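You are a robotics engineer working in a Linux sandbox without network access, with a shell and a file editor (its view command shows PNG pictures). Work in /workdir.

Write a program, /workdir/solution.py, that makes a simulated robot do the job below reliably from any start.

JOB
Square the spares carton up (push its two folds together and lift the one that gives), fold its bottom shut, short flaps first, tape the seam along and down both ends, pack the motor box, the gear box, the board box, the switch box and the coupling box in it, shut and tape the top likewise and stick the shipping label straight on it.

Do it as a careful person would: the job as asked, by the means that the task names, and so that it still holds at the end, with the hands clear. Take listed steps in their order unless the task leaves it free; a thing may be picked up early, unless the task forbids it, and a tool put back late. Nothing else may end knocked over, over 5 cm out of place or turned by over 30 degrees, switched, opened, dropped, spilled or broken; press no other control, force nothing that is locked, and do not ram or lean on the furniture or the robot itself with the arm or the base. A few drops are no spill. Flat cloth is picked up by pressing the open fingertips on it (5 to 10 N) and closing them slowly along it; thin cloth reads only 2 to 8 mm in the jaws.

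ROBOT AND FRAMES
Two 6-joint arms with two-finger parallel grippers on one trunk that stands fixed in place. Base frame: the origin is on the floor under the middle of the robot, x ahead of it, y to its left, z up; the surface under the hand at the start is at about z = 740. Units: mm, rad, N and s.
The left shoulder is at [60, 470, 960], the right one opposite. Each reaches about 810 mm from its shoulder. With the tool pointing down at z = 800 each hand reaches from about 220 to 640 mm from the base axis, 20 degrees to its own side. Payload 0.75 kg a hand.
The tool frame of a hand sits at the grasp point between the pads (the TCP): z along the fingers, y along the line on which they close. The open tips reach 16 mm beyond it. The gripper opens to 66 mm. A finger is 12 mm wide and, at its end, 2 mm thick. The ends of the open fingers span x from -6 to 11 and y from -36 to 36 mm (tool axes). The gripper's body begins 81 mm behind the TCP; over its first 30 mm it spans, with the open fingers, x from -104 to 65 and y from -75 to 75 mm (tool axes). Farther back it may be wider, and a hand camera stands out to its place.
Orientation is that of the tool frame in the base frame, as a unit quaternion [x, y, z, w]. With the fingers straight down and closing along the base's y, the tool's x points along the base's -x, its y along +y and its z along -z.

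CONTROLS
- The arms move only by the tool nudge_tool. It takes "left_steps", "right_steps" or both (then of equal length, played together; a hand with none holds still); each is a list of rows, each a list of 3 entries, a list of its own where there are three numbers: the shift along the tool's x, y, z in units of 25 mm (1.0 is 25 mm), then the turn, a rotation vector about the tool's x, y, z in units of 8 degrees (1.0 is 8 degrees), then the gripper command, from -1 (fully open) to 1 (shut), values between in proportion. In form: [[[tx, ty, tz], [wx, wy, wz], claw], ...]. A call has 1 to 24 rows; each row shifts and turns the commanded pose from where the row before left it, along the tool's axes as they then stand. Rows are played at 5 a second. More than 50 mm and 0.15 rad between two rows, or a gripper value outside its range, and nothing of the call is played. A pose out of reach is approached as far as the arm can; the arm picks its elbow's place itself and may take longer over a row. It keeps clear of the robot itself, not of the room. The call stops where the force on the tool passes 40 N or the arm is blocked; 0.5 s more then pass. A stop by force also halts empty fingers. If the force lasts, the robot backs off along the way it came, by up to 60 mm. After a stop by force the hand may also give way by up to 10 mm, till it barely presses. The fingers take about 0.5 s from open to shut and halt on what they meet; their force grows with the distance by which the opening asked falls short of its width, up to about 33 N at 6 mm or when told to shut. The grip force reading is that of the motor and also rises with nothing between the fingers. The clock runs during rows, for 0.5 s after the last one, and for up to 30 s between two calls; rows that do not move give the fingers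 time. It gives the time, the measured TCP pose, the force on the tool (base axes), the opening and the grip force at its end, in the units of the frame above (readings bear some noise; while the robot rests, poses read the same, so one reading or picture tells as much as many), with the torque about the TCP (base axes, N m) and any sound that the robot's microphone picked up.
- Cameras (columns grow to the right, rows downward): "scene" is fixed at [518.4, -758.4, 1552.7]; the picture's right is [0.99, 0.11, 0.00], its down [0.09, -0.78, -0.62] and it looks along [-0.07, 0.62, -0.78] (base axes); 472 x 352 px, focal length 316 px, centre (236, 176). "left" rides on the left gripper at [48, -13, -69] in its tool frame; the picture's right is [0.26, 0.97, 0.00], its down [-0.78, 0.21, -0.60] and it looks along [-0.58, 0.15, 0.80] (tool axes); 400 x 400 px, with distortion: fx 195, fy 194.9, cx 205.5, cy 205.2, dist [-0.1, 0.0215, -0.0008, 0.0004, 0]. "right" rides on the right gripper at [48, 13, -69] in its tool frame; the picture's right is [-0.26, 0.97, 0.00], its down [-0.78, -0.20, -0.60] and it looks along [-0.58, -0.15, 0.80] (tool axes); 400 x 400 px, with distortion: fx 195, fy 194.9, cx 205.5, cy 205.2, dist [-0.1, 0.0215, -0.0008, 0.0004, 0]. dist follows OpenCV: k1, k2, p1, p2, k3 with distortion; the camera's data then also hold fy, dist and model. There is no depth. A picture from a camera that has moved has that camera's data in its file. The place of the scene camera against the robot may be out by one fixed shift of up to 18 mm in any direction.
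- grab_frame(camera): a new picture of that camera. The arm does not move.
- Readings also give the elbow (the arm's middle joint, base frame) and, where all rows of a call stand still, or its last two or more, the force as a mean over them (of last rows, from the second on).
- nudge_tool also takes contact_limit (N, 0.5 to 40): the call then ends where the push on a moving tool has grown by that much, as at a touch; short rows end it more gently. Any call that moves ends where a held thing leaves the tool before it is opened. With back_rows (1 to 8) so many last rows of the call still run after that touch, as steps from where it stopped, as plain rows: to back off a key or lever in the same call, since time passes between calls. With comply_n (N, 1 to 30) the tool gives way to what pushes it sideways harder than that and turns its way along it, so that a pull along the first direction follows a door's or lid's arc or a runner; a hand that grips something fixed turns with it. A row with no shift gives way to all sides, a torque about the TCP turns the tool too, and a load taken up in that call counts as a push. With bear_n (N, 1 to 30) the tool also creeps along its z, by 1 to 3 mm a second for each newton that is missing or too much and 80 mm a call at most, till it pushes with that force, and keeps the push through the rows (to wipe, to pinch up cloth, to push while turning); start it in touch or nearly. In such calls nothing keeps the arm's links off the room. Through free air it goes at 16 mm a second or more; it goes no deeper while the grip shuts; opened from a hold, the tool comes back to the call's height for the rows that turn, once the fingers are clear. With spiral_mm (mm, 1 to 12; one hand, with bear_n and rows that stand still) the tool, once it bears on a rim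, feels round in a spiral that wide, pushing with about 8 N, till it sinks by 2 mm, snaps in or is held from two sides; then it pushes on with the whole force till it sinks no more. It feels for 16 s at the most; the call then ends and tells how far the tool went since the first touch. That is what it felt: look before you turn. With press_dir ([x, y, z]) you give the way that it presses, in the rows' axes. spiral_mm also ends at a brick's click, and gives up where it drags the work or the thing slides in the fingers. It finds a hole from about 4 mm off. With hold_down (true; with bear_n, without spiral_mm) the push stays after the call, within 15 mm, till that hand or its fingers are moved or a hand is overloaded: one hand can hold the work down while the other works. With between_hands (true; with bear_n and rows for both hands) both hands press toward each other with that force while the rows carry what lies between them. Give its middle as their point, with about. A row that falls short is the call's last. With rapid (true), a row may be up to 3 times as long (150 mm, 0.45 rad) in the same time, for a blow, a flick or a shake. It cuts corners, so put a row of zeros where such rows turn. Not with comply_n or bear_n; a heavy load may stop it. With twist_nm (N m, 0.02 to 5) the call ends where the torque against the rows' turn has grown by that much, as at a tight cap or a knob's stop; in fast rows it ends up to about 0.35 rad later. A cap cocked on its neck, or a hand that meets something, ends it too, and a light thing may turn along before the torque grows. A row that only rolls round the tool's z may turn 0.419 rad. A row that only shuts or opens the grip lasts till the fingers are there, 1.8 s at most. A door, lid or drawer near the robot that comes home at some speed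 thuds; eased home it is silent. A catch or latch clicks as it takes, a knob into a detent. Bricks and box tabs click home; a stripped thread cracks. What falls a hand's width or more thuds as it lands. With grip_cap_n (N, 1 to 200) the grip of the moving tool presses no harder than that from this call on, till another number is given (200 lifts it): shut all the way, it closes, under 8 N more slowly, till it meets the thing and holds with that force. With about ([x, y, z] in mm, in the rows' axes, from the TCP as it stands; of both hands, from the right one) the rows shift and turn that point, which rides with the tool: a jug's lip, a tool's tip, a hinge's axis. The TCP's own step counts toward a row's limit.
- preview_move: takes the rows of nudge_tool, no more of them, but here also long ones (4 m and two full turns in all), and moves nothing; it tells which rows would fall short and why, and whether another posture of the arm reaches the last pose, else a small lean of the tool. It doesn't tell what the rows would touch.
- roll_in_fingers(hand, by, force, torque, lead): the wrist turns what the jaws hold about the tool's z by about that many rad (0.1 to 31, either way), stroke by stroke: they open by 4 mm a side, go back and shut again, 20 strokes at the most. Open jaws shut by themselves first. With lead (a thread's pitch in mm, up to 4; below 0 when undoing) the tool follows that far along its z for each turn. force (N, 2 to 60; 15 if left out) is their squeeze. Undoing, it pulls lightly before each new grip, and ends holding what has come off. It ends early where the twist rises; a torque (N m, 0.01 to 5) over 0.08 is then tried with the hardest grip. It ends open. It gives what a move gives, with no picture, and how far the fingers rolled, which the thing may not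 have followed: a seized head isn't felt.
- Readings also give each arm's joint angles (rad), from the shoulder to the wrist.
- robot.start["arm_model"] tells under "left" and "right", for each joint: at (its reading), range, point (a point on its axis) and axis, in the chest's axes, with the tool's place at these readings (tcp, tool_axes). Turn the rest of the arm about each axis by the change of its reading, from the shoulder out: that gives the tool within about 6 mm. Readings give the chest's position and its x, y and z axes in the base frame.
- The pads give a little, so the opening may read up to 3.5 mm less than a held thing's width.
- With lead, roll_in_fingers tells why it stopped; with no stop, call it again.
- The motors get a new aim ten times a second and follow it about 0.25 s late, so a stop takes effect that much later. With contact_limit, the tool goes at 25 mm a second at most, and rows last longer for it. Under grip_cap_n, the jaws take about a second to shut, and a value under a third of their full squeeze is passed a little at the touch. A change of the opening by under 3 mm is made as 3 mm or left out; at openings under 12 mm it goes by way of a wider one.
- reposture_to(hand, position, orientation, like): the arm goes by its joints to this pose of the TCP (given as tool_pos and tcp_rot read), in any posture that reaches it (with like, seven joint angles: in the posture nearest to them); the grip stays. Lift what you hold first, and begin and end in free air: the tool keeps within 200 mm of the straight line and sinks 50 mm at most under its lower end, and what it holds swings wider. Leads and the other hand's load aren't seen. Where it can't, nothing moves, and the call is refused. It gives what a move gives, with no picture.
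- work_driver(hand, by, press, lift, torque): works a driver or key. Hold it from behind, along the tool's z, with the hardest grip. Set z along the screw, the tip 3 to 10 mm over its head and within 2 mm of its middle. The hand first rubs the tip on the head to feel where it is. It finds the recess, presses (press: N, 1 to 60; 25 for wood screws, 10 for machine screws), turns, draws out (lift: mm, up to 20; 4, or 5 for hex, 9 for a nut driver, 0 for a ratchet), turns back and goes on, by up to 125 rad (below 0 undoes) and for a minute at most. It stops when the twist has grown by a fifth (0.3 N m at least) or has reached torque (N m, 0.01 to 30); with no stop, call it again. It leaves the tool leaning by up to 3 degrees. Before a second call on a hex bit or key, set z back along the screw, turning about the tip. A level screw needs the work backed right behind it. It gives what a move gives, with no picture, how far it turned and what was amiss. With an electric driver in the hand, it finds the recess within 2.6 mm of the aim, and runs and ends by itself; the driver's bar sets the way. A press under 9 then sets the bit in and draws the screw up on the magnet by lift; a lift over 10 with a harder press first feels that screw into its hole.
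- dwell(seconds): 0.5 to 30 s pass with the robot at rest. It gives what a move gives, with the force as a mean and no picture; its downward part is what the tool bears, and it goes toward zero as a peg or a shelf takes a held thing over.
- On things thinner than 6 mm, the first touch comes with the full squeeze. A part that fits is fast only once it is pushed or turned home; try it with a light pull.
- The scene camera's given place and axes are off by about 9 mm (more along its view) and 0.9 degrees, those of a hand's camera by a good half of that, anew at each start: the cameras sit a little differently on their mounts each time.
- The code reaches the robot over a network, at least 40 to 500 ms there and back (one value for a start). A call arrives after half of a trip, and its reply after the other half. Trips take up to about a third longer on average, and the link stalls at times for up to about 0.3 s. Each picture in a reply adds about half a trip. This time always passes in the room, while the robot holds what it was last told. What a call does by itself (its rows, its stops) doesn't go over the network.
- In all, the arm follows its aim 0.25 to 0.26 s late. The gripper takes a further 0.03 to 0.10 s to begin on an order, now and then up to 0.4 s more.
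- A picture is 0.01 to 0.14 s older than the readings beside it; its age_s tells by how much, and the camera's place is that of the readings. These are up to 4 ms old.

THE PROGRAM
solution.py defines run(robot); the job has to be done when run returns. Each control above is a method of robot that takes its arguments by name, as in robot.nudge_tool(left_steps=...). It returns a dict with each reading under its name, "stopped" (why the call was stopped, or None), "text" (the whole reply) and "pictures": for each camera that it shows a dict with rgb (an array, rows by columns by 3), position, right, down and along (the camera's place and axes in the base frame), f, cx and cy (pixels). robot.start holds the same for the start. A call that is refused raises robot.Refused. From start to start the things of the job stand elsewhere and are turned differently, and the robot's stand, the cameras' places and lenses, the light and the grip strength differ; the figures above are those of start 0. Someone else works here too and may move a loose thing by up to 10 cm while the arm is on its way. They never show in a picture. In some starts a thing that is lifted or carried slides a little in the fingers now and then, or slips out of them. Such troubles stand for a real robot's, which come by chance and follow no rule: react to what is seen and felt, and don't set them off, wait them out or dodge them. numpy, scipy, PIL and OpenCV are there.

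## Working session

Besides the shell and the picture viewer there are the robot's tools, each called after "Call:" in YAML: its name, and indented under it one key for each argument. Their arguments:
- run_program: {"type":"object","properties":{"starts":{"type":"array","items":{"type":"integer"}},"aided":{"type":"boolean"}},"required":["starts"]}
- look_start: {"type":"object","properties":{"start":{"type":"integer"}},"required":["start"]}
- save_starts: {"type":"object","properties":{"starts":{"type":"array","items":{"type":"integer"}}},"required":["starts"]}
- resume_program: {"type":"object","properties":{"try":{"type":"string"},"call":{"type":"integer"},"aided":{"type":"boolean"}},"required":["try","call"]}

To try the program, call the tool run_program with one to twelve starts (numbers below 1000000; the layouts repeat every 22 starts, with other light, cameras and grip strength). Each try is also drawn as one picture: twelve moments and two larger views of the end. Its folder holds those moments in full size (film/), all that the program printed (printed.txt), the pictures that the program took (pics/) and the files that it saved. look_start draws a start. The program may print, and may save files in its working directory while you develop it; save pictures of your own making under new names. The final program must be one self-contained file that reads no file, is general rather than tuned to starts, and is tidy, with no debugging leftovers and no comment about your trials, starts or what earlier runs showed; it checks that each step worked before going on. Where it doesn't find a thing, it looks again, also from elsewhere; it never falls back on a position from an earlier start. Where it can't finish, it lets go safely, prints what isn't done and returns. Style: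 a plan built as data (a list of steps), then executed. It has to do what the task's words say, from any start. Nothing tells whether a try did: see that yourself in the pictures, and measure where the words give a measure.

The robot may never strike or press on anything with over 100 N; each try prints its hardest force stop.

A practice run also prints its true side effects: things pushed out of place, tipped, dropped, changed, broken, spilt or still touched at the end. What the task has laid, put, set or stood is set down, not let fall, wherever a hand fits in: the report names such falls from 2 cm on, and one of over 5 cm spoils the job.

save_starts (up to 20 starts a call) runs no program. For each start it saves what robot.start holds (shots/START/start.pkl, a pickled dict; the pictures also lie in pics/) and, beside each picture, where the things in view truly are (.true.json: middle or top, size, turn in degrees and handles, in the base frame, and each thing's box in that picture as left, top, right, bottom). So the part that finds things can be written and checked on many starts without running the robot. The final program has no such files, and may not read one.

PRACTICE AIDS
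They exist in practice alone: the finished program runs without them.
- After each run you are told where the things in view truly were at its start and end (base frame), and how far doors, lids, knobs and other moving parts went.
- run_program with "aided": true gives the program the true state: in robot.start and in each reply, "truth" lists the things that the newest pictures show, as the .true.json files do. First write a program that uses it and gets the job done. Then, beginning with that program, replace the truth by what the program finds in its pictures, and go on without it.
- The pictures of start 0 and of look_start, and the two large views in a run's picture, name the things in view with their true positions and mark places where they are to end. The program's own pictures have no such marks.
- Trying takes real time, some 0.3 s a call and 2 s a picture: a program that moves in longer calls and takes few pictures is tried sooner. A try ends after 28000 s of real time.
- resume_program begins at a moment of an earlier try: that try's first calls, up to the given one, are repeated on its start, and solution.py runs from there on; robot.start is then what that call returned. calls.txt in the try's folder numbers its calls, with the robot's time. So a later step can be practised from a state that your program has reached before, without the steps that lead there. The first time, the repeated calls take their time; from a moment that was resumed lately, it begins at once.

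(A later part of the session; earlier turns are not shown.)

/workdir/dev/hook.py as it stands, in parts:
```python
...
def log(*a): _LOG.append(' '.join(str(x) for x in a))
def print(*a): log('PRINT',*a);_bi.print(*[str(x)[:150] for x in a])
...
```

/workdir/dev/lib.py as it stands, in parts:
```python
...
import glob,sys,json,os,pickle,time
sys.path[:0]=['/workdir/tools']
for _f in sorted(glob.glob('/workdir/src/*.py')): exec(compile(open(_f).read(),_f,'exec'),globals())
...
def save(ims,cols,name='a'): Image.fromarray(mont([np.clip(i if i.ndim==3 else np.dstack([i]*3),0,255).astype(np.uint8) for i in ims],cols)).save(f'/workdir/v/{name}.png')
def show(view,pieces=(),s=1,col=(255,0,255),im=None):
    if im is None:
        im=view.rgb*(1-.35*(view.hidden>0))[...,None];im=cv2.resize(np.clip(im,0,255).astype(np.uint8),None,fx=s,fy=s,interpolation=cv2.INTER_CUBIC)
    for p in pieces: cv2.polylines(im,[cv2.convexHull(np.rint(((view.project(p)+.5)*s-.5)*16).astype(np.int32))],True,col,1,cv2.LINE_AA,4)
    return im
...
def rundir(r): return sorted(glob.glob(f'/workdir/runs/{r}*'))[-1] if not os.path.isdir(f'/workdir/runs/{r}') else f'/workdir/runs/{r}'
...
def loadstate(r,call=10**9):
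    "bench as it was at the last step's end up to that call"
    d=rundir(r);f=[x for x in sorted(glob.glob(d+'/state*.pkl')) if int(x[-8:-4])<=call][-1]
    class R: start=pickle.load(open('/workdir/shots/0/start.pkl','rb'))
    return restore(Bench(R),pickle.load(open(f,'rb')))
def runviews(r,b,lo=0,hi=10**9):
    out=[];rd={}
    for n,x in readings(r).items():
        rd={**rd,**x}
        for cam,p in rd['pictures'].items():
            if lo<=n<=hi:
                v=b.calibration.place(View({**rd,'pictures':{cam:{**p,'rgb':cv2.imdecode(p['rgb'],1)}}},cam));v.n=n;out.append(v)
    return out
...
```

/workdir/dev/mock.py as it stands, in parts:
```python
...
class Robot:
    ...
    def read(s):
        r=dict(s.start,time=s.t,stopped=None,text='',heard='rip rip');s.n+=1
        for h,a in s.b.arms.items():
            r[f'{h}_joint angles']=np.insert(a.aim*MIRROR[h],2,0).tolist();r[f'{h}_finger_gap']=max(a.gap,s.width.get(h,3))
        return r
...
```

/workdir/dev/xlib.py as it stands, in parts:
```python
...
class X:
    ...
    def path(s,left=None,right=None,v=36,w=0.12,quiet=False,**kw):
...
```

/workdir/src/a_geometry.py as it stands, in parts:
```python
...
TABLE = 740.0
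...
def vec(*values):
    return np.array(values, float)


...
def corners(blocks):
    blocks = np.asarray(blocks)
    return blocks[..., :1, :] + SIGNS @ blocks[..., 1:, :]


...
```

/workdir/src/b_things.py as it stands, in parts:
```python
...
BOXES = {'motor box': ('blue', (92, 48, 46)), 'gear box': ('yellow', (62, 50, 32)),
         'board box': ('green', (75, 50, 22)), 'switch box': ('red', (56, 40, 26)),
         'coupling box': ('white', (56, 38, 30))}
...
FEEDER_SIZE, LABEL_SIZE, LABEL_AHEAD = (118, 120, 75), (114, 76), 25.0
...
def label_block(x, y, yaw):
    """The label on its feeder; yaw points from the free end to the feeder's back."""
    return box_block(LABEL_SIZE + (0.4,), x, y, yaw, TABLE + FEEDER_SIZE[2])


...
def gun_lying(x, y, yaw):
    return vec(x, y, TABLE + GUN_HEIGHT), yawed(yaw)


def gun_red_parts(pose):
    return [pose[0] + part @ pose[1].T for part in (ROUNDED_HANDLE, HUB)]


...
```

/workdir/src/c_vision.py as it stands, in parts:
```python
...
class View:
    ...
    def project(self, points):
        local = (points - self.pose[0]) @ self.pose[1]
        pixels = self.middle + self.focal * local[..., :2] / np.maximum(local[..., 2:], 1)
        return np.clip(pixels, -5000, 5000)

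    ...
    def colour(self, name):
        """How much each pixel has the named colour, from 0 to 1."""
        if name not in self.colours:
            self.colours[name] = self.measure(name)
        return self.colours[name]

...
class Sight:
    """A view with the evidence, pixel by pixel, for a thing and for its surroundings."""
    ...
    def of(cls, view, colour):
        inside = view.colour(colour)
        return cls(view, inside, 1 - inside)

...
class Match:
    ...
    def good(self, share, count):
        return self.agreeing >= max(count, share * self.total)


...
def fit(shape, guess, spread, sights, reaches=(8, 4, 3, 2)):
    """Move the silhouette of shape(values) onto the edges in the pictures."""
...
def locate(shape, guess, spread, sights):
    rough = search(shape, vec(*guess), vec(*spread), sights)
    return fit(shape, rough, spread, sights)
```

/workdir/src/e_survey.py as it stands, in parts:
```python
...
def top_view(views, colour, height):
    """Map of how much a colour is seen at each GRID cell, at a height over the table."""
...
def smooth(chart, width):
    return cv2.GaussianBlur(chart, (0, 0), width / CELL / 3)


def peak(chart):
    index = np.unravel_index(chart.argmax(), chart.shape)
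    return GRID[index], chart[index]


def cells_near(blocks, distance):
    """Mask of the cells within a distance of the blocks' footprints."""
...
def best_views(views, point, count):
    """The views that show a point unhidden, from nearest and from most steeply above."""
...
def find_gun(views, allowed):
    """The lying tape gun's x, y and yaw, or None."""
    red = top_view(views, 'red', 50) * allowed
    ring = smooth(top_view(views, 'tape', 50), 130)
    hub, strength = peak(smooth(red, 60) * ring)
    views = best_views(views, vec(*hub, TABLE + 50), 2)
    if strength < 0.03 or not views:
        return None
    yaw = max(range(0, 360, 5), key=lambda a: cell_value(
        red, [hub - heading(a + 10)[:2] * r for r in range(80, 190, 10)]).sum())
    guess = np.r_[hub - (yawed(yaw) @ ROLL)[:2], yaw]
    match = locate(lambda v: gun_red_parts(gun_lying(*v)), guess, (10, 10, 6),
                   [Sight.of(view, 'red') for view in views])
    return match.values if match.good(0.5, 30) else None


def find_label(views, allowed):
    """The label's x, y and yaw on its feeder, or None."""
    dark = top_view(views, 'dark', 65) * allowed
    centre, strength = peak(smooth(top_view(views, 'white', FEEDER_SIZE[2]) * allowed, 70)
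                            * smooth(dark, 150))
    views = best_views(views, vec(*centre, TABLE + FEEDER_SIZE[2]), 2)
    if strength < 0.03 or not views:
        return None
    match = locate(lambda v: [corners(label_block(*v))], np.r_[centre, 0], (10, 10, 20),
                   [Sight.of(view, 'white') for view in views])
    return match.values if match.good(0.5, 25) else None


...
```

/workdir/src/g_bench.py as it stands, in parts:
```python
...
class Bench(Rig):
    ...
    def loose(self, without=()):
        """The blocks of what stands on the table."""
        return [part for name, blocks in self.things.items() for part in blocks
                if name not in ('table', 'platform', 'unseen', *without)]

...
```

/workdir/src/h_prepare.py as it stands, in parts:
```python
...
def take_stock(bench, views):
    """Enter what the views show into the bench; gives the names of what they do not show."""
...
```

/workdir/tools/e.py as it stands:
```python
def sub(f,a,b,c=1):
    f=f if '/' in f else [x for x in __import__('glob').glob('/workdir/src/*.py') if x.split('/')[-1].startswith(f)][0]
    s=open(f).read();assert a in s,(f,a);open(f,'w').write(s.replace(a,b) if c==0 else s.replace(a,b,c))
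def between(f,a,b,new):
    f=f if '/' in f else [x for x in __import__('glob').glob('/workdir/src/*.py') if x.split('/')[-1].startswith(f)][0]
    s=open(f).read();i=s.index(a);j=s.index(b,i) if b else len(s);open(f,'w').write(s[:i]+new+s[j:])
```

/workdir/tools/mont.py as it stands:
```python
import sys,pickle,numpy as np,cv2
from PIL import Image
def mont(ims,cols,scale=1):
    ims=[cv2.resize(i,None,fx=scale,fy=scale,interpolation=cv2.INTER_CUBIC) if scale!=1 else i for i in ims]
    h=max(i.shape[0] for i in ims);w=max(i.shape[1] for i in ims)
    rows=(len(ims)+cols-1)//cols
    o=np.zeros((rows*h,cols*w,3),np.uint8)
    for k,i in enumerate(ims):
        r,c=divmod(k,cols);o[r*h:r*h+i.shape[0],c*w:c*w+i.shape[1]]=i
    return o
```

```bash
cd /workdir; cat src/c_vision.py
```

```text
# ------------------------------------------------------------------ vision

class View:
    """A picture freed of lens distortion, with its camera's pose and its colour measures."""

    def __init__(self, reply, camera, shrink=1):
        picture, self.camera = reply['pictures'][camera], camera
        self.joints = {hand: joints(reply, hand) for hand in HANDS}
        self.gaps = {hand: reply[f'{hand}_finger_gap'] for hand in HANDS}
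        rgb = picture['rgb'].astype(np.float32)
        self.focal, self.middle = picture['f'], vec(picture['cx'], picture['cy']) - 0.5
        self.hidden = np.zeros(rgb.shape[:2], np.uint8)
        if picture.get('dist') is not None:
            lens = np.array([[self.focal, 0, self.middle[0]], [0, picture['fy'], self.middle[1]],
                             [0, 0, 1]])
            half = 240 // shrink
            self.focal, self.middle = self.focal / shrink, vec(half, half)
            ideal = np.array([[self.focal, 0, half], [0, self.focal, half], [0, 0, 1.0]])
            maps = cv2.initUndistortRectifyMap(lens, vec(*picture['dist']), None, ideal,
                                               (2 * half, 2 * half), cv2.CV_32FC1)
            rgb = cv2.remap(cv2.blur(rgb, (2 * shrink - 1,) * 2), *maps, cv2.INTER_LINEAR)
            self.hidden = cv2.remap(self.hidden, *maps, cv2.INTER_LINEAR, borderValue=255)
        axes = np.column_stack([picture['right'], picture['down'], picture['along']])
        self.pose = vec(*picture['position']), Rotation.from_matrix(axes).as_matrix()
        self.rgb, self.border, self.colours = rgb, self.hidden.copy(), {}
        red, green, blue = np.moveaxis(cv2.GaussianBlur(rgb, (0, 0), 0.6) + 6, 2, 0)
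        self.red, self.blue, self.light = np.log(red / green), np.log(blue / green), green

    def project(self, points):
        local = (points - self.pose[0]) @ self.pose[1]
        pixels = self.middle + self.focal * local[..., :2] / np.maximum(local[..., 2:], 1)
        return np.clip(pixels, -5000, 5000)

    def sample(self, image, pixels, outside=0.0):
        return map_coordinates(image, [pixels[..., 1], pixels[..., 0]], float, 1, cval=outside)

    def stencil(self, pieces):
        """The window that convex pieces, given by their corners, show in, and their mask in it."""
        pixels = self.project(np.vstack(pieces))
        size = self.hidden.shape[::-1]
        low = np.clip(pixels.min(0), 0, np.subtract(size, 1)).astype(int)
        high = np.clip(pixels.max(0) + 2, low + 1, size).astype(int)
        mask = np.zeros((high - low)[::-1], np.uint8)
        pixels, first = np.rint((pixels - low) * 16).astype(np.int32), 0
        for piece in pieces:
            cv2.fillConvexPoly(mask, cv2.convexHull(pixels[first:first + len(piece)]), 1, shift=4)
            first += len(piece)
        return np.s_[low[1]:high[1], low[0]:high[0]], mask

    def draw(self, pieces):
        picture = np.zeros_like(self.hidden)
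        window, mask = self.stencil(pieces)
        picture[window] = mask
        return picture

    def hide_balls(self, balls, margin):
        depths = (balls[:, :3] - self.pose[0]) @ self.pose[1][:, 2]
        for pixel, depth, radius in zip(self.project(balls[:, :3]), depths, balls[:, 3] + margin):
            if depth > radius:
                size = radius * np.hypot(self.focal, norm(pixel - self.middle)) / depth
                cv2.circle(self.hidden, (int(pixel[0]), int(pixel[1])), int(size + 1), 255, -1)

    def hide_pieces(self, pieces, margin):
        self.hidden |= 255 * cv2.dilate(self.draw(pieces), np.ones((2 * margin + 1,) * 2))

    def colour(self, name):
        """How much each pixel has the named colour, from 0 to 1."""
        if name not in self.colours:
            self.colours[name] = self.measure(name)
        return self.colours[name]

    def measure(self, name):
        red, blue = self.red, self.blue
        if name == 'brown':
            return ramp(red - blue, 0.14, 0.3) * ramp(red, -0.02, 0.08) * ramp(blue, -0.04, -0.14)
        if name == 'card':
            return self.colour('brown') * ramp(red - blue, 1.0, 0.85)
        if name == 'tape':
            return ramp(red - blue, 0.75, 0.9) * ramp(red, 0.2, 0.3) * ramp(blue, -0.3, -0.4)
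        if name == 'yellow':
            return ramp(blue, -0.15, -0.3) * ramp(red, -0.12, -0.04) * ramp(red + blue / 3, 0.07, 0)
        if name == 'red':
            return ramp(red, 0.16, 0.32) * ramp(red + 2 * blue, -0.05, 0.1)
        teal = (red < -0.18) & (np.abs(blue - 0.02) < 0.14) & (self.hidden == 0)
        tint, level = (np.median(blue[teal]), np.median(self.light[teal])) if teal.any() else (0, 150)
        if name == 'table':
            return ramp(red, -0.08, -0.17) * ramp(np.abs(blue - tint), 0.15, 0.08)
        if name == 'blue':
            return ramp(blue - tint, 0.08, 0.17) * ramp(blue - red, 0.2, 0.35)
        if name == 'green':
            return ramp(blue - tint, -0.07, -0.15) * ramp(red, -0.1, -0.2)
        if name == 'dark':
            return ramp(self.light / level, 0.75, 0.55) * ramp(np.hypot(red, blue), 0.35, 0.25)
        plain = ramp(np.hypot(red, blue), 0.22, 0.12)
        if name == 'pale':
            return plain * ramp(self.light / level, 0.4, 0.55)
        return plain * ramp(self.light / level, 0.85, 1.1)


@dataclass
class Sight:
    """A view with the evidence, pixel by pixel, for a thing and for its surroundings."""
    view: View
    inside: np.ndarray
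    outside: np.ndarray

    @classmethod
    def of(cls, view, colour):
        inside = view.colour(colour)
        return cls(view, inside, 1 - inside)

    def __post_init__(self):
        self.evidence = ((self.inside - self.outside) * (self.view.hidden == 0)).astype(np.float32)

    def cover(self, pieces):
        """Pixels of the thing that the pieces cover, less those of its surroundings."""
        window, mask = self.view.stencil(pieces)
        return float((self.evidence[window] * mask).sum())

    def outline(self, pieces):
        """Points on the silhouette, as weights of the pieces' corners, and their normals."""
        view, first, weights, normals = self.view, 0, [], []
        pixels = view.project(np.vstack(pieces))
        for piece in pieces:
            flat = pixels[first:first + len(piece)].astype(np.float32)
            hull = cv2.convexHull(flat, returnPoints=False)[:, 0] + first
            first += len(piece)
            for i, j in zip(hull, np.roll(hull, -1)):
                edge = pixels[j] - pixels[i]
                count = int(min(norm(edge) / 3 + 0.5, 150))
                if count:
                    rows = np.zeros((count, len(pixels)))
                    rows[:, j] = (np.arange(count) + 0.5) / count
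                    rows[:, i] = 1 - rows[:, j]
                    weights.append(rows)
                    normals.append(np.tile(unit([edge[1], -edge[0]]), (count, 1)))
        if not weights:
            return np.zeros((0, len(pixels))), np.zeros((0, 2))
        weights, normals = np.vstack(weights), np.vstack(normals)
        points = weights @ pixels
        free = view.sample(view.draw(pieces), points + 2 * normals, 1) < 0.1
        for step in (-3, 3):
            free &= view.sample(view.hidden, points + step * normals, 1) == 0
        return weights[free], normals[free]

    def trace(self, pieces, reach):
        """Outline points with the picture's edge within reach pixels, and the count of all."""
        view = self.view
        weights, normals = self.outline(pieces)
        points = weights @ view.project(np.vstack(pieces))
        steps = np.arange(-reach - 3, reach + 3.1, 0.5)
        lines = points[:, None] + steps[:, None] * normals[:, None]
        seen = view.sample(view.hidden, lines, 1) == 0
        inside, outside = (uniform_filter1d(view.sample(image, lines) * seen, 5)
                           for image in (self.inside, self.outside))
        merit = np.minimum(inside[:, 2:-10], outside[:, 10:-2])
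        merit = np.minimum(merit, 0.8) + 0.2 * (inside[:, 4:-8] + outside[:, 8:-4])
        best = (merit - 0.3 * np.abs(steps[6:-6]) / reach).argmax(1)
        found = merit[np.arange(len(best)), best] > 0.7
        points = (points + steps[6 + best][:, None] * normals)[found]
        weights, normals, total = weights[found], normals[found], len(found)
        lines = points[:, None] + np.arange(-3, 3.1, 0.5)[:, None] * normals[:, None]
        colours = np.stack([view.sample(view.rgb[..., c], lines) for c in range(3)], -1)
        colours -= 0.85 * colours.mean(-1, keepdims=True)
        inner, outer = colours[:, :2].mean(1), colours[:, -2:].mean(1)
        contrast = (inner - outer) / (((inner - outer) ** 2).sum(1, keepdims=True) + 1)
        share = np.einsum('nsc,nc->ns', colours[:, 2:-2] - outer[:, None], contrast)
        offsets = np.clip(share, 0, 1).sum(1) * 0.5 - 2.25
        return weights, normals, (points * normals).sum(1) + offsets, total


@dataclass
class Match:
    """Fitted values, with their information matrix and the outline points that agree."""
    values: np.ndarray
    information: np.ndarray
    agreeing: int
    total: int

    def good(self, share, count):
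        return self.agreeing >= max(count, share * self.total)


def search(shape, guess, spread, sights, rounds=12, crowd=48):
    """Values near guess at which shape(values) covers most of the thing and least else."""
    random = np.random.default_rng(0)
    mean, scatter = np.zeros(len(guess)), np.eye(len(guess))
    for _ in range(rounds):
        tries = random.multivariate_normal(mean, scatter, crowd)
        shapes = [shape(guess + z * spread) for z in tries]
        merit = [sum(sight.cover(pieces) for sight in sights) - 2 * z @ z
                 for pieces, z in zip(shapes, tries)]
        best = tries[np.argsort(merit)[-crowd // 6:]]
        scatter = 0.3 * scatter + 0.7 * (best - mean).T @ (best - mean) / len(best)
        mean = best.mean(0)
    return guess + mean * spread


def fit(shape, guess, spread, sights, reaches=(8, 4, 3, 2)):
    """Move the silhouette of shape(values) onto the edges in the pictures."""
    guess, spread = vec(*guess), vec(*spread)
    z = np.zeros(len(guess))
    for reach in reaches:
        traces = [sight.trace(shape(guess + z * spread), reach) for sight in sights]

        def errors(at):
            points = np.vstack(shape(guess + at * spread))
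            return np.concatenate([(weights @ sight.view.project(points) * normals).sum(1) - aims
                                   for sight, (weights, normals, aims, _) in zip(sights, traces)])

        for scale in (reach, reach / 2, reach / 4, reach / 5):
            error = errors(z)
            slope = np.column_stack([(errors(z + dz) - error) * 1e3
                                     for dz in np.eye(len(z)) / 1e3])
            trusted = slope.T / (1 + (error / scale) ** 2)
            z = z - np.linalg.solve(trusted @ slope + np.eye(len(z)), trusted @ error + z)
    return Match(guess + z * spread, trusted @ slope / np.outer(spread, spread),
                 int((np.abs(errors(z)) < 1.2).sum()), sum(trace[3] for trace in traces))


def locate(shape, guess, spread, sights):
    rough = search(shape, vec(*guess), vec(*spread), sights)
    return fit(shape, rough, spread, sights)
```

```bash
cd /workdir; cat > /tmp/f1.py <<'E'
import sys;sys.path.insert(0,'/workdir/dev')
from lib import *
import lib
r='104_start10';b=loadstate(r);print(open(rundir(r)+'/log.txt').read()[:1200])
V=runviews(r,b,33,200);print([(v.n,v.camera) for v in V])
allowed=(b.depth>10)&~cells_near(b.loose(list(BOXES)),0)
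ims=[]
for views in (V[:5],V[:9],V[9:14],V[9:18]):
    dark = top_view(views, 'dark', 65) * allowed
    centre,s=peak(smooth(top_view(views, 'white', FEEDER_SIZE[2]) * allowed, 70)* smooth(dark, 150))
    vs=best_views(views, vec(*centre, TABLE + FEEDER_SIZE[2]), 2)
    m=locate(lambda v: [corners(label_block(*v))], np.r_[centre, 0], (10, 10, 20),[Sight.of(view, 'white') for view in vs])
    print(centre,s,[v.n for v in vs],m.values,m.agreeing,m.total)
    for v in vs:
        p=v.project(vec(*centre,815)).astype(int);im=show(v,[corners(label_block(*m.values))],3)
        w=cv2.resize(v.colour('white')*255,None,fx=3,fy=3)
        sl=np.s_[max(0,p[1]*3-150):p[1]*3+150,max(0,p[0]*3-150):p[0]*3+150]
        ims+=[im[sl],w[sl]]
save(ims[:8],4)
E
python /tmp/f1.py
```

```text
START 10
== calibrate the arms and cameras () call 0 t0
   cpu 2 site None
MARK 32
    snap 33: backW 178; leftW 2
== find the things on the table () call 33 t61
PRINT trouble in "find the things on the table": not found: feeder
PRINT trouble in "find the things on the table": not found: feeder
PRINT trouble in "find the things on the table": not found: feeder
   cpu 5 site None
MARK 96
    snap 97: backW 178; leftW 2
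PRINT not done: find the things on the table; clear the boxes off the work place; choose a site for the open tube; trial; square the carton and stand it up; spread the long flaps; fold the bottom shut; take the tape gun; tape the bottom; put the tape gun back; choose a site for packing; turn the carton over; pack the motor box; pack the gear box; pack the board box; pack the switch box; pack the coupling box; fold the top shut; tape the top; lay the label on; press the label down

[(33, 'scene'), (34, 'scene'), (36, 'right'), (38, 'right'), (41, 'left'), (43, 'left'), (46, 'right'), (48, 'right'), (51, 'left'), (53, 'left'), (55, 'scene'), (57, 'right'), (59, 'right'), (62, 'left'), (64, 'left'), (67, 'right'), (69, 'right'), (72, 'left'), (74, 'left'), (76, 'scene'), (78, 'right'), (80, 'right'), (83, 'left'), (85, 'left'), (88, 'right'), (90, 'right'), (93, 'left'), (95, 'left'), (97, 'scene')]
[625. -80.] 0.18380518301139578 [33, 34] [644.3 -99.4  -5.9] 58 62
[630. -85.] 0.22407978571335685 [43, 33] [ 656.5 -114.3   -6.4] 37 77
[630. -85.] 0.219305894578512 [55, 62] [ 647.8 -101.    -4.3] 37 61
[630. -90.] 0.22674093308508833 [64, 55] [ 654.6 -113.5   -6.4] 37 77
```

View /workdir/v/a.png

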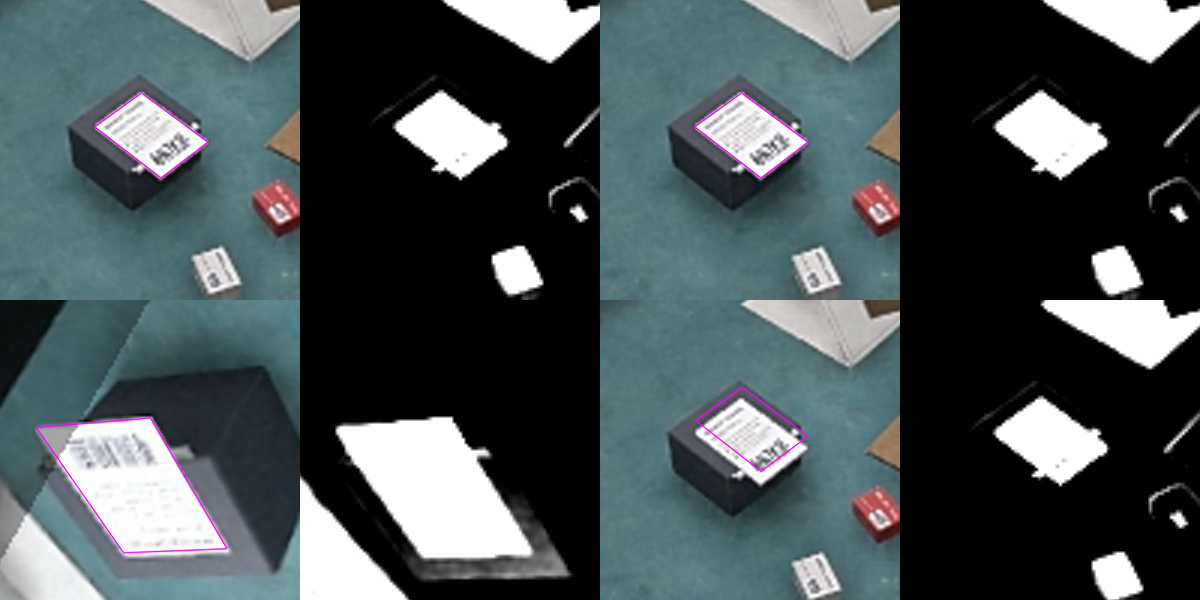

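```bash
cd /workdir; python - <<'E'
import sys;sys.path.insert(0,'/workdir/tools')
from e import *
sub('c_',"""    return fit(shape, rough, spread, sights)""",'''    return fit(shape, rough, spread, sights)


def locate_in_any(shape, guess, spread, sights, share, count):
    """Values that fit all the sights or, where these disagree, one of them; else None."""
    for some in [sights] + [[sight] for sight in sights]:
        match = locate(shape, guess, spread, some)
        if match.good(share + 0.1 * (some is not sights), count):
            return match.values
    return None''')
sub('e_',"""    match = locate(lambda v: gun_red_parts(gun_lying(*v)), guess, (10, 10, 6),
                   [Sight.of(view, 'red') for view in views])
    return match.values if match.good(0.5, 30) else None""","""    return locate_in_any(lambda v: gun_red_parts(gun_lying(*v)), guess, (10, 10, 6),
                         [Sight.of(view, 'red') for view in views], 0.5, 30)""")
sub('e_',"""    match = locate(lambda v: [corners(label_block(*v))], np.r_[centre, 0], (10, 10, 20),
                   [Sight.of(view, 'white') for view in views])
    return match.values if match.good(0.5, 25) else None""","""    return locate_in_any(lambda v: [corners(label_block(*v))], np.r_[centre, 0], (12, 12, 20),
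                         [Sight.of(view, 'white') for view in views], 0.5, 22)""")
E
cat > /tmp/f2.py <<'E'
import sys;sys.path.insert(0,'/workdir/dev')
from lib import *
r='104_start10';b=loadstate(r)
V=runviews(r,b,34,53)
print(take_stock(b,V[:5]),b.label,b.gun,{n:b.things[n][0][0] for n in BOXES if n in b.things})
print({n:t.get('centre') for n,t in b.truth.items() if 'box' in n or 'label' in n or 'gun' in n})
E
python /tmp/f2.py; cat src/d_calibration.py; cat src/o_label.py
```

```text
[] [ 659.1 -114.8   -6.3] [ 470.8 -740.9   11.2] {'motor box': array([330.3, -98.6, 763. ]), 'gear box': array([309.,  -5., 756.]), 'board box': array([424.6,  87. , 751. ]), 'switch box': array([ 485.5, -147. ,  753. ]), 'coupling box': array([480.4, -20.6, 755. ])}
{'motor box': [339.0, -98.0, 763.0], 'gear box': [313.0, 3.0, 756.0], 'board box': [432.0, 84.0, 751.0], 'switch box': [493.0, -148.0, 753.0], 'coupling box': [488.0, -22.0, 755.0], 'shipping label': [652.0, -105.0, 815.0], 'red tape gun': [474.0, -746.0, 769.0], 'label feeder': [678.0, -108.0, 777.0]}


# ------------------------------------------------------------- calibration

JOINT_DOUBT = np.radians([1.2, 0.6, 0.6, 3.5, 2.0, 2.0])
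MOUNT_DOUBT = vec(4, 4, 10, 0.008, 0.008, 0.008)
SCENE_DOUBT = vec(12, 12, 25, 0.014, 0.014, 0.014)
FLAT_OPENING = 2.0


def fingers(gap):
    """Each finger's tapered end as eight corners in the tool frame."""
    s = FINGER_SHAPE
    ends = ((TIP, s[0:2], s[2:4]), (-48, s[4:6], s[6:8]))
    return [np.array([(x, side * (gap / 2 + y), z) for z, xs, ys in ends for x in xs for y in ys])
            for side in (-1, 1)]


def nudged(pose, change):
    """A pose shifted and turned in its own axes by six numbers."""
    return compose(pose, (change[:3], spin(change[3:])))


def flat_carton(values):
    return corners(Carton.lying(*values, FLAT_OPENING).blocks())


def find_camera(sight, pieces, spread, reaches):
    """The camera's pose from the outline of a thing whose place is taken as known."""
    start = sight.view.pose

    def shape(change):
        shift, axes = compose(start, invert(nudged(start, change)))
        return [shift + piece @ axes.T for piece in pieces]

    match = fit(shape, np.zeros(6), spread, [sight], reaches)
    return nudged(start, match.values), match


def pose_gauge(pose, match, slop):
    """Function that gives a pose's weighted distance from a measured one."""
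    scatter = np.linalg.inv(match.information + np.diag(vec(1, 1, 1, 1e5, 1e5, 1e5) / 1e6))
    weights = np.linalg.cholesky(np.linalg.inv(scatter + np.diag(slop ** 2))).T
    back = invert(pose)

    def gauge(other):
        shift, axes = compose(back, other)
        return weights @ np.r_[shift, cv2.Rodrigues(axes)[0][:, 0]]
    return gauge


class Calibration:
    """The errors of the joint readings and of the cameras' places."""

    def __init__(self, start):
        told = {name: View(start, name).pose for name in start['pictures']}
        self.told = {hand: compose(invert(forward(hand, joints(start, hand))), told[hand])
                     for hand in HANDS}
        self.told['scene'] = told['scene']
        self.adopt(np.zeros(30))

    def adopt(self, z):
        self.z = z
        self.offset = {hand: z[6 * i:6 * i + 6] * JOINT_DOUBT for i, hand in enumerate(HANDS)}
        self.mount = {hand: nudged(self.told[hand], z[12 + 6 * i:18 + 6 * i] * MOUNT_DOUBT)
                      for i, hand in enumerate(HANDS)}
        self.scene = nudged(self.told['scene'], z[24:30] * SCENE_DOUBT)

    def camera(self, view):
        """The true pose of the camera that took a view."""
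        if view.camera == 'scene':
            return self.scene
        hand = view.camera
        return compose(forward(hand, view.joints[hand] + self.offset[hand]), self.mount[hand])

    def place(self, view):
        """Give a view its camera's pose, and hide the arms in it."""
        view.pose, view.hidden, view.colours = self.camera(view), view.border.copy(), {}
        doubt = 1 if self.z.any() else 3
        for hand in HANDS:
            q, gap = view.joints[hand] + self.offset[hand], view.gaps[hand]
            if hand == view.camera:
                position, axes = forward(hand, q)
                pieces = [np.vstack([finger, finger[4:] - UP * 14]) for finger in fingers(gap)]
                view.hide_pieces([position + piece @ axes.T for piece in pieces], 5 * doubt)
            else:
                view.hide_balls(arm_balls(hand, q, hand_balls(hand, gap)), 5 * doubt)
        return view

    def finger_gauge(self, hand, views):
        """The hand camera's mount, from the fingers: they alone are colourless in every view."""
        chroma = np.max([np.linalg.norm(np.diff(view.rgb), axis=2) for view in views], axis=0)
        merged = copy.copy(views[0])
        merged.rgb = np.dstack([np.minimum(chroma, 90), 0 * chroma, 0 * chroma])
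        merged.pose, merged.hidden = self.told[hand], merged.border
        beyond = ramp(chroma, 14, 28)
        pose, match = find_camera(Sight(merged, 1 - beyond, beyond), fingers(merged.gaps[hand]),
                                  MOUNT_DOUBT, (28, 14, 7, 4, 2))
        if not match.good(0.3, 60):
            raise Failed(f'the {hand} camera does not see its fingers')
        return pose_gauge(pose, match, vec(0.3, 0.3, 0.3, 0.004, 0.004, 0.004))

    def solve(self, views, flat):
        """Fit all errors to views of the flat carton; gives the carton's x, y and yaw."""
        mounts = {hand: self.finger_gauge(hand, [view for view in views if view.camera == hand])
                  for hand in HANDS}
        for reaches in ((36, 18, 9, 4, 3), (10, 5, 3, 2), (4, 2)):
            gauges = []
            for view in views:
                view.pose = self.camera(view)
                pose, match = find_camera(Sight.of(view, 'card'), flat_carton(flat),
                                          vec(25, 25, 25, 0.08, 0.08, 0.08), reaches)
                slop = vec(1, 1, 1, 0.002, 0.002, 0.002) * (0.1 if view.camera == 'scene' else 1)
                if match.good(0.4, 40):
                    gauges.append((view, pose_gauge(pose, match, slop)))
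            assumed = vec(*flat[:2], 0), yawed(flat[2])

            def errors(z):
                self.adopt(z[:30])
                x, y, yaw = flat + z[30:]
                back = compose(assumed, invert((vec(x, y, 0), yawed(yaw))))
                seen = [gauge(compose(back, self.camera(view))) for view, gauge in gauges]
                seen += [mounts[hand](self.mount[hand]) for hand in HANDS]
                return np.concatenate([e / (1 + e @ e / 30) ** 0.25 for e in seen]
                                      + [z[:30], z[30:] / 30])

            z = least_squares(errors, np.r_[self.z, 0, 0, 0], method='lm', xtol=1e-3, ftol=1e-4).x
            self.adopt(z[:30])
            flat = flat + z[30:]
        used = [view.camera for view, _ in gauges]
        if min(used.count(hand) for hand in HANDS) < 3 or 'scene' not in used:
            raise Failed('too few clear views of the flat carton')
        return flat


# --------------------------------------------------------- steps: the label

PINCHED = 15.0
HANGING_LABEL = np.array([[0, 0, TIP, 95.0]])
LABEL_SPOTS = [(along, aside, turned) for along in (0, 20, -20, 40, -40) for aside in (43, -43)
               for turned in (180, 0)]
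FIRST_DABS = [(48, 0), (32, 0), (16, 0), (2, 0)]
ALL_DABS = [(along * sense, aside) for aside, sense in ((0, -1), (26, 1), (-26, -1))
            for along in np.linspace(-49, 49, 8)]


@dataclass
class Pinch:
    """How the label's end is held: which hand, which way up, how far from the side and above."""
    hand: str
    roll: int
    lean: float
    pitch: float

    def way(self, place, height, stations):
        """Waypoints by a label's end; a station is ahead, above, the label's pitch and the gap."""
        side, way = heading(place[2] + 90), []
        for ahead, above, pitch, gap in stations:
            onward = heading(place[2], pitch)
            axes = axes_zy(onward * cos(self.lean) + side * sin(self.lean),
                           cross(onward, side) * self.roll)
            point = vec(*place[:2], height + above)
            point += heading(place[2]) * (ahead + PINCHED - LABEL_SIZE[0] / 2)
            way.append((point - axes[:, 2] * TIP, axes, gap))
        return way

    def peeling(self, label):
        steep = max(self.pitch, 38)
        grip, *lift = self.way(label, TABLE + FEEDER_SIZE[2], [
            (0, 2, self.pitch, 34), (0, 12, self.pitch, SHUT), (10, 45, steep, SHUT),
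            (15, 85, steep, SHUT), (15, 125, 30, SHUT)])
        return [shifted(drawn_back(grip, 45, 34), UP * 30), drawn_back(grip, 25, 34), grip] + lift

    def laying(self, carton, place):
        return self.way(place, carton.at(0, 0, 0)[2], [
            (0, 100, 22, SHUT), (0, 50, 22, SHUT), (0, 30, 28, SHUT), (-2, 12, 36, SHUT),
            (-2, 13, 36, 16), (-35, 15, 36, 16), (-55, 45, 36, 16)])


def label_place(carton, spot):
    return vec(*carton.at(*spot[:2], 0)[:2], carton.yaw + spot[2])


def dabbing_ways(carton, hand, place, dabs):
    """Ways for a fingertip to press on points of the label, one after the other."""
    centre = vec(*place[:2], carton.at(0, 0, 0)[2])
    for more, dip in itertools.product((0, 35, -35), (55, 36)):
        toward = bearing(centre - SHOULDER[hand]) + more
        axes, way = axes_zy(heading(toward, dip), heading(toward + 90)), []
        for dab in dabs:
            point = touching(centre + yawed(place[2]) @ vec(*dab, 0), UP, axes, SHUT)
            way += [shifted(point, UP * 9)] + [pushing(point, -UP * 9)] * 2 + [shifted(point, UP * 9)]
        yield [shifted(way[0], UP * 40)] + way + [shifted(way[-1], UP * 40)]


def label_pinches(bench):
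    """The pinches that can peel the label off, with the carton out of the way; plain ones first."""
    pinches = [Pinch(hand, roll, lean, pitch) for pitch, lean, hand, roll in itertools.product(
        (25, 40, 55), (0, 20, -20, 40, -40, 55, -55), HANDS, (-1, 1))]
    return [pinch for pinch in pinches
            if bench.ease(pinch.hand, pinch.peeling(bench.label), ['feeder'], ('arm', 'carton')) > 5]


def plan_label(bench, pinches, margin):
    """A pinch, a place on the shut carton and the other hand's way, with that margin; or None."""
    carton = bench.carton
    pinches = {(pinch.hand, pinch.roll, pinch.lean): pinch for pinch in pinches[::-1]
               if bench.ease(pinch.hand, pinch.peeling(bench.label), ['feeder']) > margin}
    for spot, pinch in itertools.product(LABEL_SPOTS, sorted(
            pinches.values(), key=lambda pinch: 2 * pinch.pitch + abs(pinch.lean))):
        place, other = label_place(carton, spot), OTHER[pinch.hand]
        way = pinch.laying(carton, place)
        if bench.ease(pinch.hand, way, ['carton']) > margin:
            holder = bench.path_through(pinch.hand, way[3:], EITHER_WRIST)[0][0]
            balls = bench.arms[pinch.hand].balls(holder, 16)
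            for dabs in dabbing_ways(carton, other, place, FIRST_DABS):
                bounds = dabs[:3:2] + dabs[-3::2]
                if bench.ease(other, bounds, ['carton'], flips=UPRIGHT) > margin:
                    path = bench.path_through(other, bounds, UPRIGHT)[0]
                    if room_to_balls(bench.arms[other].balls(path, SHUT), balls).min() > 18:
                        return pinch, place, dabs
    return None


def see_fed_label(bench):
    views, feeder = [], bench.things['feeder']
    for height in (240, 330):
        views += [bench.peek(feeder[1][0], height), bench.look('scene')]
        label = find_label(views, cells_near(feeder, 120))
        if label is not None:
            bench.put_label(label)
            return
    raise Failed('there is no label on the feeder')


def see_laid_label(bench):
    views, floor = [], bench.carton.at(0, 0, 0)[2]
    for height in (220, 300):
        views += [bench.peek(bench.carton.at(0, 0, 0), height), bench.look('scene')]
        match = locate(lambda v: [corners(box_block(LABEL_SIZE + (0.4,), *v, floor))], bench.label,
                       (15, 15, 8), [Sight.of(view, 'white') for view in views])
        if match.good(0.6, 30):
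            bench.label = match.values
            return
    raise Failed('the label does not show on the carton')


def peel_label(bench, pinch):
    hand, way = pinch.hand, pinch.peeling(bench.label)
    bench.rest(OTHER[hand])
    bench.enter(hand, way)
    bench.settle(hand)
    bench.move(hand, way[1:3], 8)
    bench.settle(hand)
    bench.grip(hand, SHUT)
    bench.move(hand, way[3:], 7, 0.06)
    bench.arms[hand].hold(HANGING_LABEL)


def lay_label(bench):
    """One hand lays the label on a long flap; the other holds it down while the first lets go."""
    see_standing(bench)
    see_fed_label(bench)
    pinches = label_pinches(bench)
    plan = plan_label(bench, pinches, 14) or plan_label(bench, pinches, 3)
    if not plan:
        raise Failed('no hand can take the label to the carton')
    pinch, place, dabs = plan
    hand, other, way = pinch.hand, OTHER[pinch.hand], pinch.laying(bench.carton, place)
    peel_label(bench, pinch)
    bench.enter(hand, way)
    bench.settle(hand)
    bench.arms[hand].hold(NOTHING)
    bench.move(hand, way[1:4], 7, 0.06)
    bench.enter(other, dabs, UPRIGHT)
    bench.move(other, dabs[1:-2], 7)
    bench.move(hand, way[4:5] * 2 + way[5:], 5)
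    bench.move(other, dabs[-2:], 10)
    bench.label = place
    for hand in HANDS:
        bench.rest(hand)
    see_standing(bench)
    see_laid_label(bench)


def press_label(bench):
    choices = [(hand, way) for hand in HANDS[::-1]
               for way in dabbing_ways(bench.carton, hand, bench.label, ALL_DABS)]
    hand, way = max(choices, key=lambda choice: min(
        25, bench.ease(*choice, ['carton'], flips=UPRIGHT)))
    bench.make_way(hand, way)
    bench.enter(hand, way, UPRIGHT)
    bench.move(hand, way[1:], 9)
    see_laid_label(bench)
    for hand in HANDS:
        bench.rest(hand)
    see_standing(bench)
    askew = abs((bench.label[2] - bench.carton.yaw + 90) % 180 - 90)
    if askew > 5:
        raise Failed(f'the label is {askew:.0f} degrees askew')
```

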